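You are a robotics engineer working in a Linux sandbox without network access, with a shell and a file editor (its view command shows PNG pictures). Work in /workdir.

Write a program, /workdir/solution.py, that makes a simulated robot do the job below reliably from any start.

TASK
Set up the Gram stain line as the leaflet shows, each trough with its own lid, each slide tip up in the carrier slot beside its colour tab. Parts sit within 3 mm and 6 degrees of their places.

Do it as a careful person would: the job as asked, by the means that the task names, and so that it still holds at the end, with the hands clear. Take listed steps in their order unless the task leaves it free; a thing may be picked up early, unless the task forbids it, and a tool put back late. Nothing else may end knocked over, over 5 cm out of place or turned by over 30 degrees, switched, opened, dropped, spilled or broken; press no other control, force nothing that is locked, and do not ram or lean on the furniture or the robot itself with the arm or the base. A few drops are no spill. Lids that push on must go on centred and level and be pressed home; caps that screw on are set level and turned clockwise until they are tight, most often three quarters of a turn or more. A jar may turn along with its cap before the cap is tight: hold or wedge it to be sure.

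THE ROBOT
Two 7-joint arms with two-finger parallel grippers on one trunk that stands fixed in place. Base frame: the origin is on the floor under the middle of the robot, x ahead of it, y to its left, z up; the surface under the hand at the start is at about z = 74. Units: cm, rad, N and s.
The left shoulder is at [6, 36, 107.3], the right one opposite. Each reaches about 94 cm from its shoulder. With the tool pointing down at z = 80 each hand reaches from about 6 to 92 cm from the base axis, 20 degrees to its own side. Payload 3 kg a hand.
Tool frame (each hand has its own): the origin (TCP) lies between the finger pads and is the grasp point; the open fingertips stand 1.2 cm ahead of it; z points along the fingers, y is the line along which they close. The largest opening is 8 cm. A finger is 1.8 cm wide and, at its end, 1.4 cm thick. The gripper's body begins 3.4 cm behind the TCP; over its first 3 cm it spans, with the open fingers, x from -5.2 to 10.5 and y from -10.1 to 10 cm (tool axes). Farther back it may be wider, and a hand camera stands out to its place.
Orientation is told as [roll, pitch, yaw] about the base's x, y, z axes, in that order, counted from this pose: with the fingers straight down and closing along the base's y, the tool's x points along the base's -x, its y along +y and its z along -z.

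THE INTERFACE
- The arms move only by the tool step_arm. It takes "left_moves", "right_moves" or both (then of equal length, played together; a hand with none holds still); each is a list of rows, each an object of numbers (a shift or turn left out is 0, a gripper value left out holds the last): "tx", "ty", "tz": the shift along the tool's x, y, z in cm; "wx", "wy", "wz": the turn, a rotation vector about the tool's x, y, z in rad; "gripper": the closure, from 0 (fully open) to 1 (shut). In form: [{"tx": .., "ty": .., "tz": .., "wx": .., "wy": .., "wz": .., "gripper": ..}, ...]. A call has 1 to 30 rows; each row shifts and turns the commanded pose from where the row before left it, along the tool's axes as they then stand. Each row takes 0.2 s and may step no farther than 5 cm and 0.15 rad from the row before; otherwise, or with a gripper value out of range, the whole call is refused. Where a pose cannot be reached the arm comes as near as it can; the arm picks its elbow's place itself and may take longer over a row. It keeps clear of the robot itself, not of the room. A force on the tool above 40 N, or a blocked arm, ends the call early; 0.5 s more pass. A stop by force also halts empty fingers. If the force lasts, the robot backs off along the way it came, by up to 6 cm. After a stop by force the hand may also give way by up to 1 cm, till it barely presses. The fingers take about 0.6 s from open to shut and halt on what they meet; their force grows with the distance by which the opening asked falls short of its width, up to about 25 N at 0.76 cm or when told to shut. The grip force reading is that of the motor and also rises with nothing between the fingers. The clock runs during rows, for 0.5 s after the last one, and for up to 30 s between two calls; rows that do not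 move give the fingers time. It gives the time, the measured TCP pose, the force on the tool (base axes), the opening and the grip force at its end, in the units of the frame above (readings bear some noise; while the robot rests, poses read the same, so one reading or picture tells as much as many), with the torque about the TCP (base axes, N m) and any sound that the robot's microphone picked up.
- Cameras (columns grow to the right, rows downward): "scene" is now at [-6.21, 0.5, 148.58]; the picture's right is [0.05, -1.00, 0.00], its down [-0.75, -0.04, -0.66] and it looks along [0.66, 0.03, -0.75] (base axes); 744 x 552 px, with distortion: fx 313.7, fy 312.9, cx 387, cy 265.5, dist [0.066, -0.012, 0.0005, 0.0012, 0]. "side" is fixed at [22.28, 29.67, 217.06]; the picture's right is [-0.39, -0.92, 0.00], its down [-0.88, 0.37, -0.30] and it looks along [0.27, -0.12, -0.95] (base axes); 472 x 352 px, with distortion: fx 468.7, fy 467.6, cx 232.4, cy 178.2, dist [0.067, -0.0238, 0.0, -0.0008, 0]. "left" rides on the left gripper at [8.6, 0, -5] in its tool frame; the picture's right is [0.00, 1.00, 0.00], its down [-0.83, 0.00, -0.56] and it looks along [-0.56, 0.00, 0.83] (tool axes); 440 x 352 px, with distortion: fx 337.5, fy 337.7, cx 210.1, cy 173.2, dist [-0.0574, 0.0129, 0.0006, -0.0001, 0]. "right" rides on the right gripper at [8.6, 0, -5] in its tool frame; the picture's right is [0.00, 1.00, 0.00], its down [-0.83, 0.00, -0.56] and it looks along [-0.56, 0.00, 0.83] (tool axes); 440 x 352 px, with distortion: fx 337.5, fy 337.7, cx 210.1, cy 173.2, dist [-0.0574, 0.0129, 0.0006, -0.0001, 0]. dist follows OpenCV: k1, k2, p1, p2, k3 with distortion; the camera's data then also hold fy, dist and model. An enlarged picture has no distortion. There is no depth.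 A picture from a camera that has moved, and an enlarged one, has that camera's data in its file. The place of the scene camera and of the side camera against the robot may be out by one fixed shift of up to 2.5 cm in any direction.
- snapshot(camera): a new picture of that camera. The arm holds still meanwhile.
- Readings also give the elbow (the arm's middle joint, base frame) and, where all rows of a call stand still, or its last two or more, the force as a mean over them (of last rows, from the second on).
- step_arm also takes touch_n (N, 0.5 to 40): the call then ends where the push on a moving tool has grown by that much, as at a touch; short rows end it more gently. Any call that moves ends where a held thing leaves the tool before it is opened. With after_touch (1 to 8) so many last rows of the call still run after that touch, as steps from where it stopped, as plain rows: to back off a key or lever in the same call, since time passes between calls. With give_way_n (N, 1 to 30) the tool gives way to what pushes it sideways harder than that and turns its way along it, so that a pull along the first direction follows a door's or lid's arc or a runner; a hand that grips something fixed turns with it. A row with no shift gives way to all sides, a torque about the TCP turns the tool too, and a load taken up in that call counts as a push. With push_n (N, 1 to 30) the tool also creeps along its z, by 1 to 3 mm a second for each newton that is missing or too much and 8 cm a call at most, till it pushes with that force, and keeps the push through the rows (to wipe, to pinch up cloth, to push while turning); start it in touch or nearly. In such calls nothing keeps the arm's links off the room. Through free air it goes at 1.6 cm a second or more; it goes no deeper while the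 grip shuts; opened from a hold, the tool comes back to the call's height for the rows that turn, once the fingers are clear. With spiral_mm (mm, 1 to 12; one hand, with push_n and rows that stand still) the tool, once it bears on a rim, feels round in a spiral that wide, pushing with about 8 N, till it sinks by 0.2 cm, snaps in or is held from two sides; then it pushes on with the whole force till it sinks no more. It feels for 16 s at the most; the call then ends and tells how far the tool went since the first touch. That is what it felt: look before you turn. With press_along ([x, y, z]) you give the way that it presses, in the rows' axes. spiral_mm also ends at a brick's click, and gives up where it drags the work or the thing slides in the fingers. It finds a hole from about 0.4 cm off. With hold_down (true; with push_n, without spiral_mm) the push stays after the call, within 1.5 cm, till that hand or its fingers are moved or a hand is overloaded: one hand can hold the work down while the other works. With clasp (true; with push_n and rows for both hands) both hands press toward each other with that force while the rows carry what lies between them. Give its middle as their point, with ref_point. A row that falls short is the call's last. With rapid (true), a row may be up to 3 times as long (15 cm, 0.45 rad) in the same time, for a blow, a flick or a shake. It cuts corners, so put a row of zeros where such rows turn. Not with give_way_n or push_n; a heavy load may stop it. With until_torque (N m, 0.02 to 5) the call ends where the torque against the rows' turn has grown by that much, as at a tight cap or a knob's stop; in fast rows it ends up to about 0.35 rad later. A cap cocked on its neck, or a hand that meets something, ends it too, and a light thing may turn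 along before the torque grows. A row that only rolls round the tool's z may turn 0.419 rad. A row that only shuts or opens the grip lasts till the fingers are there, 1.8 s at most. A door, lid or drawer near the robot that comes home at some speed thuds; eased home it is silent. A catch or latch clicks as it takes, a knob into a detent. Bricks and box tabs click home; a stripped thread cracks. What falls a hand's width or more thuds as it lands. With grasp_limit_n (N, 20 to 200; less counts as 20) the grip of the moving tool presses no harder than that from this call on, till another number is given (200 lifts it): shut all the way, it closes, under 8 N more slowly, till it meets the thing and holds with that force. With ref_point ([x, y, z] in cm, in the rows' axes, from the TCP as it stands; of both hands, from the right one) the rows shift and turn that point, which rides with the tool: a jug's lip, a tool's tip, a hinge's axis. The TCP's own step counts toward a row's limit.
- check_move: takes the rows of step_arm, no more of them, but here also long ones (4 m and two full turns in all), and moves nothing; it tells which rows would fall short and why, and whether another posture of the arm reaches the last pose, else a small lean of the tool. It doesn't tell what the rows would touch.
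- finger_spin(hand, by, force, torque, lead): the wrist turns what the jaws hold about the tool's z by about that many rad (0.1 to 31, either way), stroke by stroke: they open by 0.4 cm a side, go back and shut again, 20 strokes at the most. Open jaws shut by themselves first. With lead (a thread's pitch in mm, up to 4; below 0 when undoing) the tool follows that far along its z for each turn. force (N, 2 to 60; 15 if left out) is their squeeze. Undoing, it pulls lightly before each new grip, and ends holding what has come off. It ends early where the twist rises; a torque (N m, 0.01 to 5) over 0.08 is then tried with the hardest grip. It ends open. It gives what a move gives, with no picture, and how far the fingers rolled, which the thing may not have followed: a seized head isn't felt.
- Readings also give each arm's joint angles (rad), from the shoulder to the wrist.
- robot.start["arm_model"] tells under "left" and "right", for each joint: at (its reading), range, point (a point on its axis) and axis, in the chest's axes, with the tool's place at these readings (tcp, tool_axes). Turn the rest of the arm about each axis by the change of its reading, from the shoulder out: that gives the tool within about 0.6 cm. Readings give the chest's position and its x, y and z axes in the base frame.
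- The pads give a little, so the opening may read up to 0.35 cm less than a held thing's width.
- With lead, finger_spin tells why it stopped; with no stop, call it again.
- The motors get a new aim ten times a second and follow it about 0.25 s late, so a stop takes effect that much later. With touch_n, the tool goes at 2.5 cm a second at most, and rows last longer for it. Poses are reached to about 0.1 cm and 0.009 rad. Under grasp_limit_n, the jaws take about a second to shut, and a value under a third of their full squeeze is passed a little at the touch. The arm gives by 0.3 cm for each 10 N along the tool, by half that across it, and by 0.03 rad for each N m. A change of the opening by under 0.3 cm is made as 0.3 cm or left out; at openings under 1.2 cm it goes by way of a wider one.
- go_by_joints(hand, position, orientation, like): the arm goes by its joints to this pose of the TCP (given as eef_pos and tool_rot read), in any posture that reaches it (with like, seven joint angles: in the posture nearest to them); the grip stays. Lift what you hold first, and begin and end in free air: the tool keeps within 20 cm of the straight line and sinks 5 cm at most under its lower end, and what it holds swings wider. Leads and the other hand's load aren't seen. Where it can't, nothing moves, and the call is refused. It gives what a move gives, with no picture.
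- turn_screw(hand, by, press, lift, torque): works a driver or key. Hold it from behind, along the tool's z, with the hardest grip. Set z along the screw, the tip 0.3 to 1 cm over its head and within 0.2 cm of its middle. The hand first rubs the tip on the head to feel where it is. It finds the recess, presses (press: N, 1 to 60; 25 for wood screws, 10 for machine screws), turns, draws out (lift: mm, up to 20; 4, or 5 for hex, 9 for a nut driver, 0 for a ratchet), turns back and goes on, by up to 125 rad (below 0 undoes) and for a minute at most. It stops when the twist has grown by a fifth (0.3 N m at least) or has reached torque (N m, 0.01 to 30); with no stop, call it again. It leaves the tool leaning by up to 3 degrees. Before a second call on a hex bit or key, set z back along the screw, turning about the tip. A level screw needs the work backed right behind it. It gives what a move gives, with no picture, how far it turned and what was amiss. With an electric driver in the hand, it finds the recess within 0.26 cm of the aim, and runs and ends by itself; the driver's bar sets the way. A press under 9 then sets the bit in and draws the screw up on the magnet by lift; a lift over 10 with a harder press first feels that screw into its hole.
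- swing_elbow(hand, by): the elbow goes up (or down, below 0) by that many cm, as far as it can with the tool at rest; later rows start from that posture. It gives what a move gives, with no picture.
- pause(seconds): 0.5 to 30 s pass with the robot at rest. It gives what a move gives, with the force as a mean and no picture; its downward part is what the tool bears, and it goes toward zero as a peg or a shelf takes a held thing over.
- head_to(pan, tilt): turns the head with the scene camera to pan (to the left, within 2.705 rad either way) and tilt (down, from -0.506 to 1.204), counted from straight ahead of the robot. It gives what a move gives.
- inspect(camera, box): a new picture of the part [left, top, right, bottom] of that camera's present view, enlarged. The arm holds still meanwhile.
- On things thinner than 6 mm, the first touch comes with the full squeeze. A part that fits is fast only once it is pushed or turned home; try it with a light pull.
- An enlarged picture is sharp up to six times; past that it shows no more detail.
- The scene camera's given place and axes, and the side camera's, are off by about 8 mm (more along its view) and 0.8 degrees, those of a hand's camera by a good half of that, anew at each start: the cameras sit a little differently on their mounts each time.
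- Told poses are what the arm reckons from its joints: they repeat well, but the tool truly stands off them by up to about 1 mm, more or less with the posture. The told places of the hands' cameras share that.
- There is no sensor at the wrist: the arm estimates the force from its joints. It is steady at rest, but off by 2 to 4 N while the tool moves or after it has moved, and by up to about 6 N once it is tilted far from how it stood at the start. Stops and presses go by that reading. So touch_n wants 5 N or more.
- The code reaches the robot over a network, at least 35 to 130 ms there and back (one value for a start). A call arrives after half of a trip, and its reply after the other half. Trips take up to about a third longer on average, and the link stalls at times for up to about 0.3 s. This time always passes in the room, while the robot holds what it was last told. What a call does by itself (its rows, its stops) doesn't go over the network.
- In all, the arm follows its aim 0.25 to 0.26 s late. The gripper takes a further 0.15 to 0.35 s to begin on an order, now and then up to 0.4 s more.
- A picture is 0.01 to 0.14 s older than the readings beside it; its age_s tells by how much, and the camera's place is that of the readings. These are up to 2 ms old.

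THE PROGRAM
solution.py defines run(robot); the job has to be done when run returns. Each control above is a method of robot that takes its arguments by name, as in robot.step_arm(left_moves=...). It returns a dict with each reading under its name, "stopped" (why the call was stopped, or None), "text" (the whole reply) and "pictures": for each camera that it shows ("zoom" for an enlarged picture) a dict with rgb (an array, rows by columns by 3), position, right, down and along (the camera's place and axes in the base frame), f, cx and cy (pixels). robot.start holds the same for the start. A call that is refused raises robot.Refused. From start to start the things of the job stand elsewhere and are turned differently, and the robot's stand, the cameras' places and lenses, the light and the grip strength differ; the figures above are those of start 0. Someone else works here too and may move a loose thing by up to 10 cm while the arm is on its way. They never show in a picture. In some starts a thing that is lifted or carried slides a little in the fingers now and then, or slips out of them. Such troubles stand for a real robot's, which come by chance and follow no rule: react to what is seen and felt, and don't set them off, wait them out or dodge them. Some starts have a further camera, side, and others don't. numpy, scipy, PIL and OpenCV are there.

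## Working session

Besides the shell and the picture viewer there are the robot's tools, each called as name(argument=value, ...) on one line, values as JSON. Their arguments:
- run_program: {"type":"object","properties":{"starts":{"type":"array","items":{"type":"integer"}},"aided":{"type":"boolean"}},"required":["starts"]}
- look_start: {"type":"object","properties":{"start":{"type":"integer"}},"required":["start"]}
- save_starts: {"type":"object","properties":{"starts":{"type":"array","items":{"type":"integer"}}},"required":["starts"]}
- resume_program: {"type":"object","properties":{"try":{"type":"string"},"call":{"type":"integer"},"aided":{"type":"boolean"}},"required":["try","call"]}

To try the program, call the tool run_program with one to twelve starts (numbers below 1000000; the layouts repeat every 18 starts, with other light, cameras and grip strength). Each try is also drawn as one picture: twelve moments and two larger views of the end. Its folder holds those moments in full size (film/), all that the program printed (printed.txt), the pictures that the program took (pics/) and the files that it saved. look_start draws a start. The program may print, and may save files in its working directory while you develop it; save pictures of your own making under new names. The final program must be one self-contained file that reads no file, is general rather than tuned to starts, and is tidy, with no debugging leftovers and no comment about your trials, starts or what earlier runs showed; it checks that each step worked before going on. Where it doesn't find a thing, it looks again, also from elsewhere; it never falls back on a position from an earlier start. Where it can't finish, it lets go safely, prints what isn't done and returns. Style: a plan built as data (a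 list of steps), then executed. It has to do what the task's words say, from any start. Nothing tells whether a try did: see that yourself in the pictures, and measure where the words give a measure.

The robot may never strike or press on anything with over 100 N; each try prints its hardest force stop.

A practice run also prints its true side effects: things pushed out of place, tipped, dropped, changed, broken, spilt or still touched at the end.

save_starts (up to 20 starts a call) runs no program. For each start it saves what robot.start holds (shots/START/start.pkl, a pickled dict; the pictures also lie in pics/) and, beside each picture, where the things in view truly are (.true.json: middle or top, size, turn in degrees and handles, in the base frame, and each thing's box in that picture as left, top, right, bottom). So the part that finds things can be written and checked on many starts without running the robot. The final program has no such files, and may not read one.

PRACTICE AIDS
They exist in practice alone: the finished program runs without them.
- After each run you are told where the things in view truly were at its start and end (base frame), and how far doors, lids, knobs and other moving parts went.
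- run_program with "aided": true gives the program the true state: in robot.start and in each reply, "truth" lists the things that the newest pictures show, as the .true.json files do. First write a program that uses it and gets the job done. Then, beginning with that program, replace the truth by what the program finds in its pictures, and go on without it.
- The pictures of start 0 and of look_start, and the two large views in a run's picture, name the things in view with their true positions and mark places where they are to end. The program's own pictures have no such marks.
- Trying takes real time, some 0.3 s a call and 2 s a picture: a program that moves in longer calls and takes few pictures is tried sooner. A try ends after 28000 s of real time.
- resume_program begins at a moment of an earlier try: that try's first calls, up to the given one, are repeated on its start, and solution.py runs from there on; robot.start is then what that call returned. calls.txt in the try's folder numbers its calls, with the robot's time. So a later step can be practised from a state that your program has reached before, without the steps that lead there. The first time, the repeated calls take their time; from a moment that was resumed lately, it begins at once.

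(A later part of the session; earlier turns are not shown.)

run_program(starts=[128,129,130,131,132,133,134,135,136,137,138,139], aided=false)

```text
start 128: the program ran to its end; ended at 577 s after 317 calls; force stops 0; side effects: none; picture: runs/044_start128/film.png
truly, at the start (base frame, cm): purple stain trough middle [76.1, -40.6, 77.0], turned -20.0 degrees; purple trough lid middle [69.9, 35.4, 75.3], turned 86.0 degrees; brown stain trough middle [53.2, 25.0, 77.0], turned -94.0 degrees; brown trough lid middle [58.2, -43.9, 75.3], turned -114.0 degrees; white stain trough middle [61.9, -31.2, 77.0], turned -106.0 degrees; white trough lid middle [68.9, 26.5, 75.3], turned -86.0 degrees; red stain trough middle [48.7, 39.8, 77.0], turned 132.0 degrees; red trough lid middle [47.5, -28.5, 75.3], turned 37.0 degrees; drip pan middle [46.1, 3.1, 75.1], turned 168.0 degrees; slide carrier middle [44.8, -13.1, 75.7], turned -1.0 degrees; green-tipped slide middle [72.5, -3.8, 78.6], turned -90.0 degrees; pink-tipped slide middle [72.5, 13.0, 78.6], turned -90.0 degrees; blue-tipped slide middle [72.6, -15.0, 78.6], turned -90.0 degrees; yellow-tipped slide middle [72.3, 1.8, 78.6], turned -90.0 degrees; orange-tipped slide middle [72.5, 7.4, 78.6], turned -90.0 degrees; white-tipped slide middle [72.3, -9.4, 78.6], turned -90.0 degrees
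truly, at the end (base frame, cm): purple stain trough middle [60.1, 15.3, 77.5], turned -90.0 degrees; purple trough lid middle [60.1, 15.3, 81.1], turned 90.0 degrees; brown stain trough middle [60.2, 7.7, 77.5], turned -90.0 degrees; brown trough lid middle [60.2, 7.8, 81.1], turned -90.0 degrees; white stain trough middle [60.2, 0.2, 77.5], turned -90.0 degrees; white trough lid middle [60.2, 0.1, 81.1], turned -90.0 degrees; red stain trough middle [60.2, -7.5, 77.5], turned 90.0 degrees; red trough lid middle [60.3, -7.4, 81.1], turned -90.0 degrees; drip pan middle [60.2, -15.0, 75.6], turned 90.0 degrees; slide carrier middle [60.2, -15.0, 76.6], turned -90.0 degrees; green-tipped slide middle [56.4, -15.0, 79.1], turned -89.0 degrees; pink-tipped slide middle [57.9, -15.0, 79.1], turned -90.0 degrees; blue-tipped slide middle [59.4, -15.0, 79.1], turned -90.0 degrees; yellow-tipped slide middle [61.0, -15.0, 79.1], turned -90.0 degrees; orange-tipped slide middle [62.4, -15.0, 79.1], turned -90.0 degrees; white-tipped slide middle [64.0, -15.0, 79.1], turned -89.0 degrees
The stain line is set up.

start 129: the program ran to its end; ended at 610 s after 327 calls; force stops 0; side effects: none; picture: runs/044_start129/film.png
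truly, at the start (base frame, cm): purple stain trough middle [67.3, -43.8, 77.0], turned -139.0 degrees; purple trough lid middle [73.4, 23.8, 75.3], turned 180.0 degrees; brown stain trough middle [43.8, 20.3, 77.0], turned -86.0 degrees; brown trough lid middle [51.6, -45.8, 75.3], turned -142.0 degrees; white stain trough middle [64.8, -31.1, 77.0], turned -88.0 degrees; white trough lid middle [61.6, 18.9, 75.3], turned -83.0 degrees; red stain trough middle [53.3, 31.4, 77.0], turned -34.0 degrees; red trough lid middle [50.8, -29.9, 75.3], turned -82.0 degrees; drip pan middle [39.6, 6.8, 75.1], turned -1.0 degrees; slide carrier middle [40.9, -18.1, 75.7], turned -33.0 degrees; green-tipped slide middle [67.6, -8.8, 78.6], turned -90.0 degrees; pink-tipped slide middle [67.5, 8.0, 78.6], turned -90.0 degrees; blue-tipped slide middle [67.6, -20.0, 78.6], turned -90.0 degrees; yellow-tipped slide middle [67.3, -3.2, 78.6], turned -90.0 degrees; orange-tipped slide middle [67.5, 2.4, 78.6], turned -90.0 degrees; white-tipped slide middle [67.3, -14.4, 78.6], turned -90.0 degrees
truly, at the end (base frame, cm): purple stain trough middle [55.2, 10.3, 77.5], turned -90.0 degrees; purple trough lid middle [55.2, 10.3, 81.1], turned -90.0 degrees; brown stain trough middle [55.2, 2.7, 77.5], turned -90.0 degrees; brown trough lid middle [55.1, 2.7, 81.1], turned -90.0 degrees; white stain trough middle [55.2, -4.8, 77.5], turned -90.0 degrees; white trough lid middle [55.3, -4.8, 81.1], turned -90.0 degrees; red stain trough middle [55.2, -12.5, 77.5], turned 90.0 degrees; red trough lid middle [55.1, -12.5, 81.1], turned -90.0 degrees; drip pan middle [55.2, -20.1, 75.6], turned -90.0 degrees; slide carrier middle [55.2, -20.1, 76.6], turned -90.0 degrees; green-tipped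 slide middle [51.4, -20.1, 79.1], turned -89.0 degrees; pink-tipped slide middle [53.0, -20.1, 79.1], turned -91.0 degrees; blue-tipped slide middle [54.5, -20.1, 79.1], turned -90.0 degrees; yellow-tipped slide middle [56.0, -20.1, 79.1], turned -90.0 degrees; orange-tipped slide middle [57.5, -20.1, 79.1], turned -90.0 degrees; white-tipped slide middle [59.0, -20.1, 79.1], turned -90.0 degrees
The stain line is set up.

start 130: the program ran to its end; ended at 628 s after 340 calls; force stops 0; side effects: none; picture: runs/044_start130/film.png
truly, at the start (base frame, cm): purple stain trough middle [69.7, -44.6, 77.0], turned -105.0 degrees; purple trough lid middle [60.8, 35.0, 75.3], turned 14.0 degrees; brown stain trough middle [48.2, 17.7, 77.0], turned -27.0 degrees; brown trough lid middle [52.2, -42.5, 75.3], turned -94.0 degrees; white stain trough middle [68.2, -33.0, 77.0], turned -91.0 degrees; white trough lid middle [69.5, 18.4, 75.3], turned -86.0 degrees; red stain trough middle [48.0, 31.2, 77.0], turned -179.0 degrees; red trough lid middle [52.0, -32.7, 75.3], turned -95.0 degrees; drip pan middle [46.1, 3.1, 75.1], turned 104.0 degrees; slide carrier middle [47.0, -22.4, 75.7], turned -5.0 degrees; green-tipped slide middle [72.6, -8.8, 78.6], turned -90.0 degrees; pink-tipped slide middle [72.5, 8.0, 78.6], turned -90.0 degrees; blue-tipped slide middle [72.6, -20.0, 78.6], turned -90.0 degrees; yellow-tipped slide middle [72.3, -3.2, 78.6], turned -90.0 degrees; orange-tipped slide middle [72.5, 2.4, 78.6], turned -90.0 degrees; white-tipped slide middle [72.3, -14.4, 78.6], turned -90.0 degrees
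truly, at the end (base frame, cm): purple stain trough middle [60.2, 10.3, 77.5], turned -90.0 degrees; purple trough lid middle [60.1, 10.3, 81.1], turned 90.0 degrees; brown stain trough middle [60.2, 2.8, 77.5], turned -90.0 degrees; brown trough lid middle [60.2, 2.7, 81.1], turned -90.0 degrees; white stain trough middle [60.2, -4.9, 77.5], turned -90.0 degrees; white trough lid middle [60.3, -4.9, 81.1], turned -90.0 degrees; red stain trough middle [60.3, -12.5, 77.5], turned -90.0 degrees; red trough lid middle [60.3, -12.5, 81.1], turned -90.0 degrees; drip pan middle [60.2, -20.1, 75.6], turned 90.0 degrees; slide carrier middle [60.3, -20.2, 76.6], turned -90.0 degrees; green-tipped slide middle [56.5, -20.1, 79.1], turned -90.0 degrees; pink-tipped slide middle [58.0, -20.2, 79.1], turned -90.0 degrees; blue-tipped slide middle [59.5, -20.2, 79.1], turned -88.0 degrees; yellow-tipped slide middle [61.0, -20.2, 79.1], turned -90.0 degrees; orange-tipped slide middle [62.5, -20.2, 79.1], turned -90.0 degrees; white-tipped slide middle [64.0, -20.1, 79.1], turned -90.0 degrees
The stain line is set up.

start 131: the program ran to its end; ended at 555 s after 307 calls; force stops 0; side effects: none; picture: runs/044_start131/film.png
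truly, at the start (base frame, cm): purple stain trough middle [75.6, -47.7, 77.0], turned -104.0 degrees; purple trough lid middle [81.9, 39.9, 75.3], turned -57.0 degrees; brown stain trough middle [54.2, 24.9, 77.0], turned 51.0 degrees; brown trough lid middle [57.5, -47.9, 75.3], turned -1.0 degrees; white stain trough middle [71.5, -36.1, 77.0], turned -77.0 degrees; white trough lid middle [72.5, 20.6, 75.3], turned -103.0 degrees; red stain trough middle [56.5, 42.3, 77.0], turned -35.0 degrees; red trough lid middle [51.2, -33.3, 75.3], turned -159.0 degrees; drip pan middle [50.9, 10.4, 75.1], turned 15.0 degrees; slide carrier middle [51.9, -7.6, 75.7], turned 1.0 degrees; green-tipped slide middle [77.6, -8.8, 78.6], turned -90.0 degrees; pink-tipped slide middle [77.5, 8.0, 78.6], turned -90.0 degrees; blue-tipped slide middle [77.6, -20.0, 78.6], turned -90.0 degrees; yellow-tipped slide middle [77.3, -3.2, 78.6], turned -90.0 degrees; orange-tipped slide middle [77.5, 2.4, 78.6], turned -90.0 degrees; white-tipped slide middle [77.3, -14.4, 78.6], turned -90.0 degrees
truly, at the end (base frame, cm): purple stain trough middle [65.2, 10.3, 77.5], turned -90.0 degrees; purple trough lid middle [65.2, 10.2, 81.1], turned -90.0 degrees; brown stain trough middle [65.1, 2.7, 77.5], turned 90.0 degrees; brown trough lid middle [65.1, 2.7, 81.1], turned -90.0 degrees; white stain trough middle [65.3, -4.9, 77.5], turned -90.0 degrees; white trough lid middle [65.3, -4.8, 81.1], turned -90.0 degrees; red stain trough middle [65.2, -12.5, 77.5], turned -90.0 degrees; red trough lid middle [65.2, -12.5, 81.1], turned 90.0 degrees; drip pan middle [65.3, -20.1, 75.6], turned 90.0 degrees; slide carrier middle [65.2, -20.1, 76.6], turned -90.0 degrees; green-tipped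 slide middle [61.5, -20.1, 79.1], turned -89.0 degrees; pink-tipped slide middle [63.0, -20.1, 79.1], turned -88.0 degrees; blue-tipped slide middle [64.5, -20.2, 79.1], turned -90.0 degrees; yellow-tipped slide middle [66.0, -20.1, 79.1], turned -90.0 degrees; orange-tipped slide middle [67.5, -20.1, 79.1], turned -89.0 degrees; white-tipped slide middle [69.0, -20.0, 79.1], turned -90.0 degrees
The stain line is set up.

start 132: the program ran to its end; ended at 678 s after 345 calls; force stops 0; side effects: none; picture: runs/044_start132/film.png
truly, at the start (base frame, cm): purple stain trough middle [78.1, -32.7, 77.0], turned 65.0 degrees; purple trough lid middle [84.1, 47.6, 75.3], turned 116.0 degrees; brown stain trough middle [59.1, 34.3, 77.0], turned -82.0 degrees; brown trough lid middle [62.3, -28.7, 75.3], turned -87.0 degrees; white stain trough middle [76.9, -21.3, 77.0], turned -74.0 degrees; white trough lid middle [81.4, 34.4, 75.3], turned 33.0 degrees; red stain trough middle [60.5, 45.8, 77.0], turned -180.0 degrees; red trough lid middle [58.8, -19.0, 75.3], turned -118.0 degrees; drip pan middle [54.2, 14.6, 75.1], turned 0.0 degrees; slide carrier middle [55.7, -3.6, 75.7], turned 7.0 degrees; green-tipped slide middle [82.5, 6.2, 78.6], turned -90.0 degrees; pink-tipped slide middle [82.5, 23.0, 78.6], turned -90.0 degrees; blue-tipped slide middle [82.5, -5.0, 78.6], turned -90.0 degrees; yellow-tipped slide middle [82.3, 11.8, 78.6], turned -90.0 degrees; orange-tipped slide middle [82.5, 17.4, 78.6], turned -90.0 degrees; white-tipped slide middle [82.3, 0.6, 78.6], turned -90.0 degrees
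truly, at the end (base frame, cm): purple stain trough middle [70.1, 25.3, 77.5], turned 90.0 degrees; purple trough lid middle [70.1, 25.2, 81.1], turned 90.0 degrees; brown stain trough middle [70.1, 17.7, 77.5], turned -90.0 degrees; brown trough lid middle [70.1, 17.8, 81.1], turned -90.0 degrees; white stain trough middle [70.2, 10.1, 77.5], turned -90.0 degrees; white trough lid middle [70.2, 10.0, 81.1], turned 90.0 degrees; red stain trough middle [70.1, 2.5, 77.5], turned -90.0 degrees; red trough lid middle [70.2, 2.5, 81.1], turned -90.0 degrees; drip pan middle [70.3, -5.1, 75.6], turned -90.0 degrees; slide carrier middle [70.2, -5.2, 76.6], turned -91.0 degrees; green-tipped slide middle [66.5, -5.1, 79.1], turned -90.0 degrees; pink-tipped slide middle [67.9, -5.1, 79.1], turned -90.0 degrees; blue-tipped slide middle [69.4, -5.1, 79.1], turned -91.0 degrees; yellow-tipped slide middle [70.9, -5.1, 79.1], turned -91.0 degrees; orange-tipped slide middle [72.4, -5.2, 79.1], turned -91.0 degrees; white-tipped slide middle [73.9, -5.2, 79.1], turned -92.0 degrees
purple trough: it is not where it was
The stain line is set up.

start 133: the program ran to its end; ended at 838 s after 408 calls; force stops 0; side effects: none; picture: runs/044_start133/film.png
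truly, at the start (base frame, cm): purple stain trough middle [65.0, -38.9, 77.0], turned 120.0 degrees; purple trough lid middle [51.6, 42.8, 75.3], turned -7.0 degrees; brown stain trough middle [47.2, 29.6, 77.0], turned -82.0 degrees; brown trough lid middle [42.0, -39.9, 75.3], turned 136.0 degrees; white stain trough middle [57.6, -23.7, 77.0], turned -96.0 degrees; white trough lid middle [60.5, 29.5, 75.3], turned 62.0 degrees; red stain trough middle [37.1, 43.2, 77.0], turned -88.0 degrees; red trough lid middle [38.4, -25.9, 75.3], turned 156.0 degrees; drip pan middle [37.0, 6.4, 75.1], turned 176.0 degrees; slide carrier middle [36.3, -12.6, 75.7], turned 70.0 degrees; green-tipped slide middle [62.5, 1.2, 78.6], turned -90.0 degrees; pink-tipped slide middle [62.5, 18.0, 78.6], turned -90.0 degrees; blue-tipped slide middle [62.6, -10.0, 78.6], turned -90.0 degrees; yellow-tipped slide middle [62.2, 6.8, 78.6], turned -90.0 degrees; orange-tipped slide middle [62.5, 12.4, 78.6], turned -90.0 degrees; white-tipped slide middle [62.3, -4.4, 78.6], turned -90.0 degrees
truly, at the end (base frame, cm): purple stain trough middle [50.2, 20.3, 77.5], turned 90.0 degrees; purple trough lid middle [50.1, 20.3, 81.1], turned 90.0 degrees; brown stain trough middle [50.2, 12.8, 77.5], turned -90.0 degrees; brown trough lid middle [50.2, 12.8, 81.1], turned 90.0 degrees; white stain trough middle [50.3, 5.1, 77.5], turned -90.0 degrees; white trough lid middle [50.3, 5.1, 81.1], turned 90.0 degrees; red stain trough middle [50.1, -2.4, 77.5], turned -90.0 degrees; red trough lid middle [50.1, -2.5, 81.1], turned 90.0 degrees; drip pan middle [50.3, -10.1, 75.6], turned 90.0 degrees; slide carrier middle [50.2, -10.1, 76.6], turned 90.0 degrees; green-tipped slide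 middle [46.5, -10.1, 79.1], turned -89.0 degrees; pink-tipped slide middle [48.0, -10.1, 79.1], turned -89.0 degrees; blue-tipped slide middle [49.4, -10.1, 79.1], turned -90.0 degrees; yellow-tipped slide middle [51.0, -10.1, 79.1], turned -90.0 degrees; orange-tipped slide middle [52.5, -10.1, 79.1], turned -90.0 degrees; white-tipped slide middle [54.0, -10.1, 79.1], turned -90.0 degrees
red lid: it slipped out of the right hand
black carrier: it slipped out of the left hand
black carrier: it slipped out of the left hand
The stain line is set up.

start 134: the program ran to its end; ended at 600 s after 337 calls; force stops 0; side effects: none; picture: runs/044_start134/film.png
truly, at the start (base frame, cm): purple stain trough middle [50.5, -41.2, 77.0], turned -45.0 degrees; purple trough lid middle [58.2, 39.2, 75.3], turned 50.0 degrees; brown stain trough middle [28.6, 28.8, 77.0], turned 32.0 degrees; brown trough lid middle [37.1, -41.1, 75.3], turned -5.0 degrees; white stain trough middle [47.4, -28.8, 77.0], turned -98.0 degrees; white trough lid middle [48.8, 27.9, 75.3], turned -105.0 degrees; red stain trough middle [30.6, 39.7, 77.0], turned -80.0 degrees; red trough lid middle [27.8, -28.9, 75.3], turned 124.0 degrees; drip pan middle [25.7, -1.2, 75.1], turned -51.0 degrees; slide carrier middle [27.1, -13.8, 75.7], turned 10.0 degrees; green-tipped slide middle [52.5, -3.8, 78.6], turned -90.0 degrees; pink-tipped slide middle [52.5, 13.0, 78.6], turned -90.0 degrees; blue-tipped slide middle [52.6, -15.0, 78.6], turned -90.0 degrees; yellow-tipped slide middle [52.3, 1.8, 78.6], turned -90.0 degrees; orange-tipped slide middle [52.5, 7.4, 78.6], turned -90.0 degrees; white-tipped slide middle [52.3, -9.4, 78.6], turned -90.0 degrees
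truly, at the end (base frame, cm): purple stain trough middle [40.2, 15.3, 77.5], turned -90.0 degrees; purple trough lid middle [40.2, 15.3, 81.1], turned 90.0 degrees; brown stain trough middle [40.2, 7.8, 77.5], turned 90.0 degrees; brown trough lid middle [40.2, 7.8, 81.1], turned -90.0 degrees; white stain trough middle [40.2, 0.1, 77.5], turned -90.0 degrees; white trough lid middle [40.2, 0.2, 81.1], turned -90.0 degrees; red stain trough middle [40.2, -7.5, 77.5], turned -90.0 degrees; red trough lid middle [40.1, -7.5, 81.1], turned 90.0 degrees; drip pan middle [40.3, -15.1, 75.6], turned -90.0 degrees; slide carrier middle [40.3, -15.0, 76.6], turned 90.0 degrees; green-tipped slide middle [36.5, -15.0, 79.1], turned -90.0 degrees; pink-tipped slide middle [38.0, -15.0, 79.1], turned -90.0 degrees; blue-tipped slide middle [39.5, -15.0, 79.1], turned -90.0 degrees; yellow-tipped slide middle [41.1, -15.0, 79.1], turned -90.0 degrees; orange-tipped slide middle [42.5, -15.0, 79.1], turned -90.0 degrees; white-tipped slide middle [44.0, -15.0, 79.1], turned -90.0 degrees
white lid: the fingers did not close on it
The stain line is set up.

start 135: the program ran to its end; ended at 549 s after 310 calls; force stops 0; side effects: none; picture: runs/044_start135/film.png
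truly, at the start (base frame, cm): purple stain trough middle [68.6, -29.0, 77.0], turned -65.0 degrees; purple trough lid middle [60.0, 49.5, 75.3], turned -80.0 degrees; brown stain trough middle [47.6, 34.8, 77.0], turned -91.0 degrees; brown trough lid middle [51.3, -25.6, 75.3], turned 50.0 degrees; white stain trough middle [71.1, -16.4, 77.0], turned -20.0 degrees; white trough lid middle [75.2, 34.6, 75.3], turned -84.0 degrees; red stain trough middle [47.0, 46.0, 77.0], turned -30.0 degrees; red trough lid middle [50.8, -15.9, 75.3], turned 95.0 degrees; drip pan middle [46.0, 22.4, 75.1], turned -121.0 degrees; slide carrier middle [48.2, -0.3, 75.7], turned -18.0 degrees; green-tipped slide middle [72.5, 6.2, 78.6], turned -90.0 degrees; pink-tipped slide middle [72.5, 23.0, 78.6], turned -90.0 degrees; blue-tipped slide middle [72.5, -5.0, 78.6], turned -90.0 degrees; yellow-tipped slide middle [72.3, 11.8, 78.6], turned -90.0 degrees; orange-tipped slide middle [72.5, 17.4, 78.6], turned -90.0 degrees; white-tipped slide middle [72.3, 0.6, 78.6], turned -90.0 degrees
truly, at the end (base frame, cm): purple stain trough middle [60.2, 25.3, 77.5], turned -90.0 degrees; purple trough lid middle [60.2, 25.3, 81.1], turned -90.0 degrees; brown stain trough middle [60.1, 17.7, 77.5], turned -90.0 degrees; brown trough lid middle [60.1, 17.7, 81.1], turned 90.0 degrees; white stain trough middle [60.2, 10.1, 77.5], turned -90.0 degrees; white trough lid middle [60.2, 10.2, 81.1], turned -90.0 degrees; red stain trough middle [60.2, 2.5, 77.5], turned -90.0 degrees; red trough lid middle [60.2, 2.6, 81.1], turned 90.0 degrees; drip pan middle [60.2, -5.0, 75.6], turned -90.0 degrees; slide carrier middle [60.3, -5.1, 76.6], turned -90.0 degrees; green-tipped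 slide middle [56.6, -5.1, 79.1], turned -90.0 degrees; pink-tipped slide middle [58.0, -5.1, 79.1], turned -90.0 degrees; blue-tipped slide middle [59.5, -5.1, 79.1], turned -91.0 degrees; yellow-tipped slide middle [61.1, -5.0, 79.1], turned -90.0 degrees; orange-tipped slide middle [62.5, -5.0, 79.1], turned -90.0 degrees; white-tipped slide middle [64.1, -5.0, 79.1], turned -90.0 degrees
The stain line is set up.

start 136: the program ran to its end; ended at 562 s after 309 calls; force stops 0; side effects: none; picture: runs/044_start136/film.png
truly, at the start (base frame, cm): purple stain trough middle [61.0, -47.0, 77.0], turned -117.0 degrees; purple trough lid middle [67.9, 34.7, 75.3], turned 155.0 degrees; brown stain trough middle [50.5, 22.9, 77.0], turned -89.0 degrees; brown trough lid middle [49.4, -45.1, 75.3], turned 167.0 degrees; white stain trough middle [70.7, -33.3, 77.0], turned 12.0 degrees; white trough lid middle [78.2, 16.6, 75.3], turned -94.0 degrees; red stain trough middle [54.1, 41.2, 77.0], turned -138.0 degrees; red trough lid middle [49.7, -28.8, 75.3], turned 47.0 degrees; drip pan middle [47.5, 4.0, 75.1], turned -18.0 degrees; slide carrier middle [47.7, -15.2, 75.7], turned -177.0 degrees; green-tipped slide middle [72.6, -8.8, 78.6], turned -90.0 degrees; pink-tipped slide middle [72.5, 8.0, 78.6], turned -90.0 degrees; blue-tipped slide middle [72.6, -20.0, 78.6], turned -90.0 degrees; yellow-tipped slide middle [72.3, -3.2, 78.6], turned -90.0 degrees; orange-tipped slide middle [72.5, 2.4, 78.6], turned -90.0 degrees; white-tipped slide middle [72.3, -14.4, 78.6], turned -90.0 degrees
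truly, at the end (base frame, cm): purple stain trough middle [60.2, 10.3, 77.5], turned -90.0 degrees; purple trough lid middle [60.2, 10.3, 81.1], turned -90.0 degrees; brown stain trough middle [60.1, 2.8, 77.5], turned -90.0 degrees; brown trough lid middle [60.1, 2.8, 81.1], turned 90.0 degrees; white stain trough middle [60.2, -4.9, 77.5], turned -90.0 degrees; white trough lid middle [60.2, -4.9, 81.1], turned -90.0 degrees; red stain trough middle [60.1, -12.5, 77.5], turned -90.0 degrees; red trough lid middle [60.2, -12.4, 81.1], turned 90.0 degrees; drip pan middle [60.3, -20.0, 75.6], turned -90.0 degrees; slide carrier middle [60.3, -20.1, 76.6], turned 90.0 degrees; green-tipped slide middle [56.5, -20.2, 79.1], turned -90.0 degrees; pink-tipped slide middle [58.0, -20.1, 79.1], turned -90.0 degrees; blue-tipped slide middle [59.6, -20.1, 79.1], turned -90.0 degrees; yellow-tipped slide middle [61.0, -20.1, 79.1], turned -89.0 degrees; orange-tipped slide middle [62.6, -20.1, 79.1], turned -90.0 degrees; white-tipped slide middle [64.0, -20.1, 79.1], turned -89.0 degrees
The stain line is set up.

start 137: the program ran to its end; ended at 639 s after 349 calls; force stops 0; side effects: none; picture: runs/044_start137/film.png
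truly, at the start (base frame, cm): purple stain trough middle [70.9, -35.1, 77.0], turned 98.0 degrees; purple trough lid middle [79.9, 32.5, 75.3], turned -50.0 degrees; brown stain trough middle [52.0, 26.5, 77.0], turned -89.0 degrees; brown trough lid middle [54.0, -36.2, 75.3], turned -55.0 degrees; white stain trough middle [69.5, -25.5, 77.0], turned 121.0 degrees; white trough lid middle [65.7, 27.3, 75.3], turned -109.0 degrees; red stain trough middle [52.2, 37.2, 77.0], turned 45.0 degrees; red trough lid middle [48.2, -24.1, 75.3], turned -106.0 degrees; drip pan middle [46.0, 15.8, 75.1], turned 163.0 degrees; slide carrier middle [45.9, -4.4, 75.7], turned 163.0 degrees; green-tipped slide middle [72.5, -3.8, 78.6], turned -90.0 degrees; pink-tipped slide middle [72.5, 13.0, 78.6], turned -90.0 degrees; blue-tipped slide middle [72.5, -15.0, 78.6], turned -90.0 degrees; yellow-tipped slide middle [72.3, 1.8, 78.6], turned -90.0 degrees; orange-tipped slide middle [72.5, 7.4, 78.6], turned -90.0 degrees; white-tipped slide middle [72.3, -9.4, 78.6], turned -90.0 degrees
truly, at the end (base frame, cm): purple stain trough middle [60.1, 15.3, 77.5], turned 90.0 degrees; purple trough lid middle [60.2, 15.3, 81.1], turned -90.0 degrees; brown stain trough middle [60.2, 7.6, 77.5], turned -90.0 degrees; brown trough lid middle [60.1, 7.7, 81.1], turned -90.0 degrees; white stain trough middle [60.3, 0.1, 77.5], turned 90.0 degrees; white trough lid middle [60.3, 0.1, 81.1], turned -90.0 degrees; red stain trough middle [60.2, -7.5, 77.5], turned 90.0 degrees; red trough lid middle [60.2, -7.5, 81.1], turned -90.0 degrees; drip pan middle [60.2, -15.0, 75.6], turned 90.0 degrees; slide carrier middle [60.2, -15.0, 76.6], turned 90.0 degrees; green-tipped slide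 middle [56.5, -15.0, 79.1], turned -90.0 degrees; pink-tipped slide middle [58.0, -15.0, 79.1], turned -90.0 degrees; blue-tipped slide middle [59.4, -15.0, 79.1], turned -90.0 degrees; yellow-tipped slide middle [60.9, -15.0, 79.1], turned -90.0 degrees; orange-tipped slide middle [62.5, -15.1, 79.1], turned -90.0 degrees; white-tipped slide middle [64.0, -15.1, 79.1], turned -91.0 degrees
brown lid: it slipped out of the right hand
The stain line is set up.

start 138: the program ran to its end; ended at 584 s after 326 calls; force stops 0; side effects: none; picture: runs/044_start138/film.png
truly, at the start (base frame, cm): purple stain trough middle [68.6, -50.7, 77.0], turned 3.0 degrees; purple trough lid middle [78.1, 32.2, 75.3], turned 60.0 degrees; brown stain trough middle [49.7, 19.4, 77.0], turned 98.0 degrees; brown trough lid middle [51.5, -52.2, 75.3], turned -140.0 degrees; white stain trough middle [65.6, -34.7, 77.0], turned 38.0 degrees; white trough lid middle [69.3, 17.9, 75.3], turned 60.0 degrees; red stain trough middle [52.3, 36.6, 77.0], turned 158.0 degrees; red trough lid middle [52.2, -33.1, 75.3], turned 81.0 degrees; drip pan middle [47.8, 1.1, 75.1], turned 165.0 degrees; slide carrier middle [44.2, -13.5, 75.7], turned 0.0 degrees; green-tipped slide middle [72.6, -8.8, 78.6], turned -90.0 degrees; pink-tipped slide middle [72.5, 8.0, 78.6], turned -90.0 degrees; blue-tipped slide middle [72.6, -20.0, 78.6], turned -90.0 degrees; yellow-tipped slide middle [72.3, -3.2, 78.6], turned -90.0 degrees; orange-tipped slide middle [72.5, 2.4, 78.6], turned -90.0 degrees; white-tipped slide middle [72.3, -14.4, 78.6], turned -90.0 degrees
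truly, at the end (base frame, cm): purple stain trough middle [60.2, 10.3, 77.5], turned -90.0 degrees; purple trough lid middle [60.2, 10.2, 81.1], turned 90.0 degrees; brown stain trough middle [60.2, 2.7, 77.5], turned 90.0 degrees; brown trough lid middle [60.1, 2.7, 81.1], turned -90.0 degrees; white stain trough middle [60.3, -4.9, 77.5], turned -90.0 degrees; white trough lid middle [60.3, -4.9, 81.1], turned 90.0 degrees; red stain trough middle [60.3, -12.5, 77.5], turned -90.0 degrees; red trough lid middle [60.2, -12.4, 81.1], turned 90.0 degrees; drip pan middle [60.2, -20.0, 75.6], turned 90.0 degrees; slide carrier middle [60.3, -20.0, 76.6], turned -89.0 degrees; green-tipped slide middle [56.5, -20.1, 79.1], turned -90.0 degrees; pink-tipped slide middle [58.0, -20.1, 79.1], turned -89.0 degrees; blue-tipped slide middle [59.5, -20.0, 79.1], turned -88.0 degrees; yellow-tipped slide middle [61.0, -20.0, 79.1], turned -89.0 degrees; orange-tipped slide middle [62.5, -19.9, 79.1], turned -89.0 degrees; white-tipped slide middle [64.0, -20.0, 79.1], turned -88.0 degrees
The stain line is set up.

start 139: the program ran to its end; ended at 597 s after 314 calls; force stops 0; side effects: none; picture: runs/044_start139/film.png
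truly, at the start (base frame, cm): purple stain trough middle [77.4, -46.1, 77.0], turned 130.0 degrees; purple trough lid middle [77.0, 30.7, 75.3], turned -158.0 degrees; brown stain trough middle [53.2, 23.5, 77.0], turned 114.0 degrees; brown trough lid middle [63.5, -39.0, 75.3], turned -172.0 degrees; white stain trough middle [76.2, -31.6, 77.0], turned -30.0 degrees; white trough lid middle [76.2, 19.1, 75.3], turned 73.0 degrees; red stain trough middle [56.2, 40.2, 77.0], turned -106.0 degrees; red trough lid middle [50.8, -28.5, 75.3], turned -131.0 degrees; drip pan middle [50.6, 10.5, 75.1], turned 82.0 degrees; slide carrier middle [50.9, -5.1, 75.7], turned 159.0 degrees; green-tipped slide middle [77.6, -8.8, 78.6], turned -90.0 degrees; pink-tipped slide middle [77.5, 8.0, 78.6], turned -90.0 degrees; blue-tipped slide middle [77.6, -20.0, 78.6], turned -90.0 degrees; yellow-tipped slide middle [77.3, -3.2, 78.6], turned -90.0 degrees; orange-tipped slide middle [77.5, 2.4, 78.6], turned -90.0 degrees; white-tipped slide middle [77.3, -14.4, 78.6], turned -90.0 degrees
truly, at the end (base frame, cm): purple stain trough middle [65.2, 10.3, 77.5], turned 90.0 degrees; purple trough lid middle [65.3, 10.3, 81.1], turned -90.0 degrees; brown stain trough middle [65.2, 2.7, 77.5], turned 90.0 degrees; brown trough lid middle [65.2, 2.7, 81.1], turned 90.0 degrees; white stain trough middle [65.3, -4.9, 77.5], turned -90.0 degrees; white trough lid middle [65.3, -4.8, 81.1], turned 91.0 degrees; red stain trough middle [65.2, -12.5, 77.5], turned -90.0 degrees; red trough lid middle [65.2, -12.5, 81.1], turned -90.0 degrees; drip pan middle [65.2, -20.1, 75.6], turned 90.0 degrees; slide carrier middle [65.1, -20.1, 76.6], turned 90.0 degrees; green-tipped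 slide middle [61.4, -20.1, 79.1], turned -90.0 degrees; pink-tipped slide middle [62.8, -20.1, 79.1], turned -90.0 degrees; blue-tipped slide middle [64.3, -20.1, 79.1], turned -90.0 degrees; yellow-tipped slide middle [65.8, -20.1, 79.1], turned -90.0 degrees; orange-tipped slide middle [67.3, -20.1, 79.1], turned -90.0 degrees; white-tipped slide middle [68.8, -20.0, 79.1], turned -90.0 degrees
The stain line is set up.
```

View /workdir/runs/044_start133/film.png

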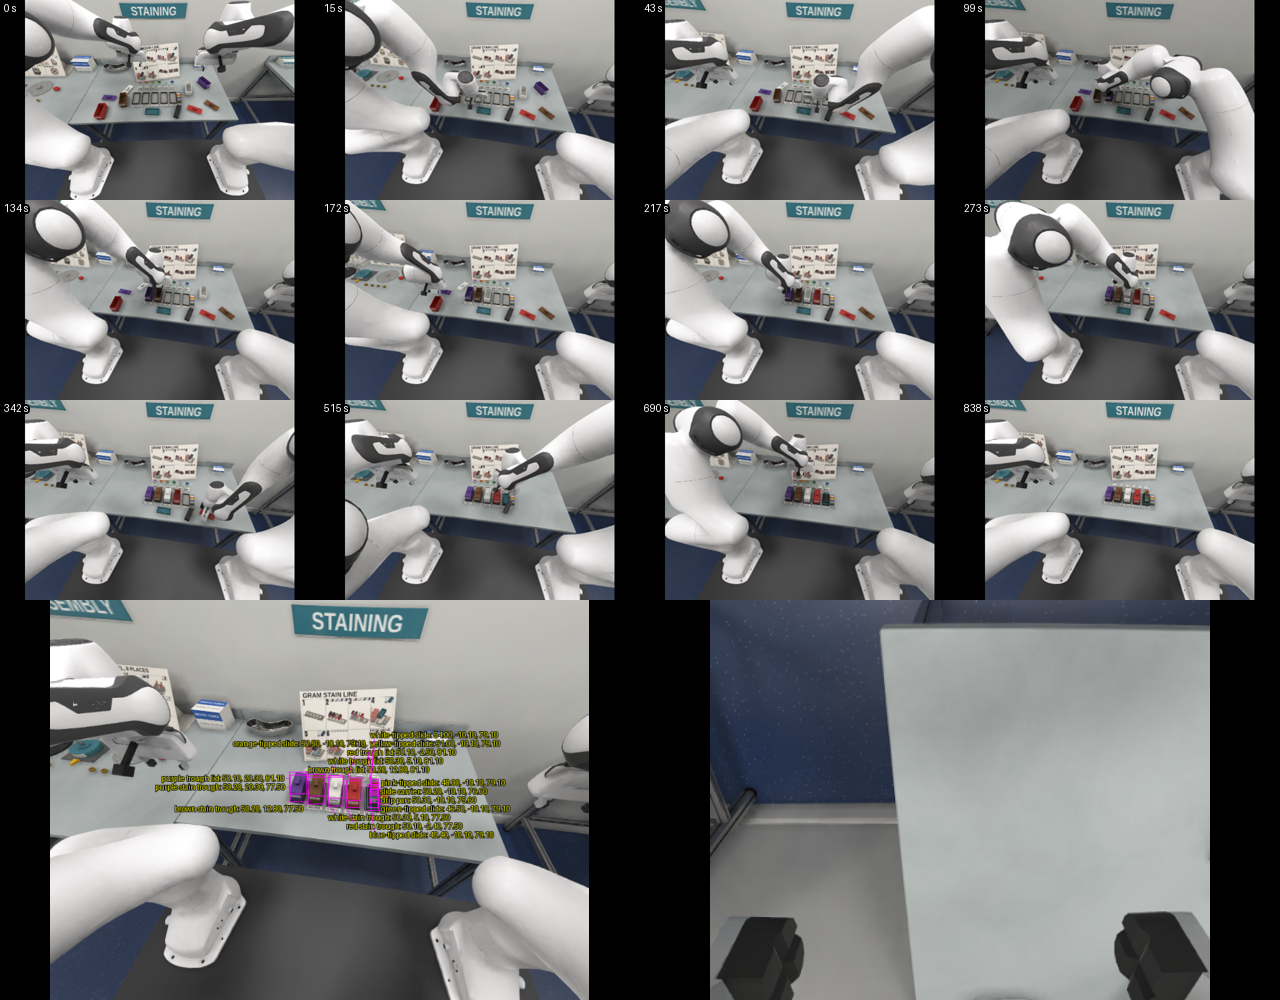

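```bash
cd /workdir; md5sum solution.py runs/044_start139/solution.py runs/042_start116/solution.py; wc -l solution.py; awk 'length>120' solution.py | wc -l; grep -n "open(\|pickle\|truth\|_log\|print(" solution.py; python -m py_compile solution.py && echo compiles
```

```text
6f6676d2a1606e0acbeba54588a9602c  solution.py
6f6676d2a1606e0acbeba54588a9602c  runs/044_start139/solution.py
6f6676d2a1606e0acbeba54588a9602c  runs/042_start116/solution.py
1679 solution.py
0
1641:                print(f"{part.name}: {trouble}")
1671:                print(f"Interrupted: {trouble}")
1679:    print("Not done: " + ", ".join(job.missing()) if job.missing() else "The stain line is set up.")
compiles
```

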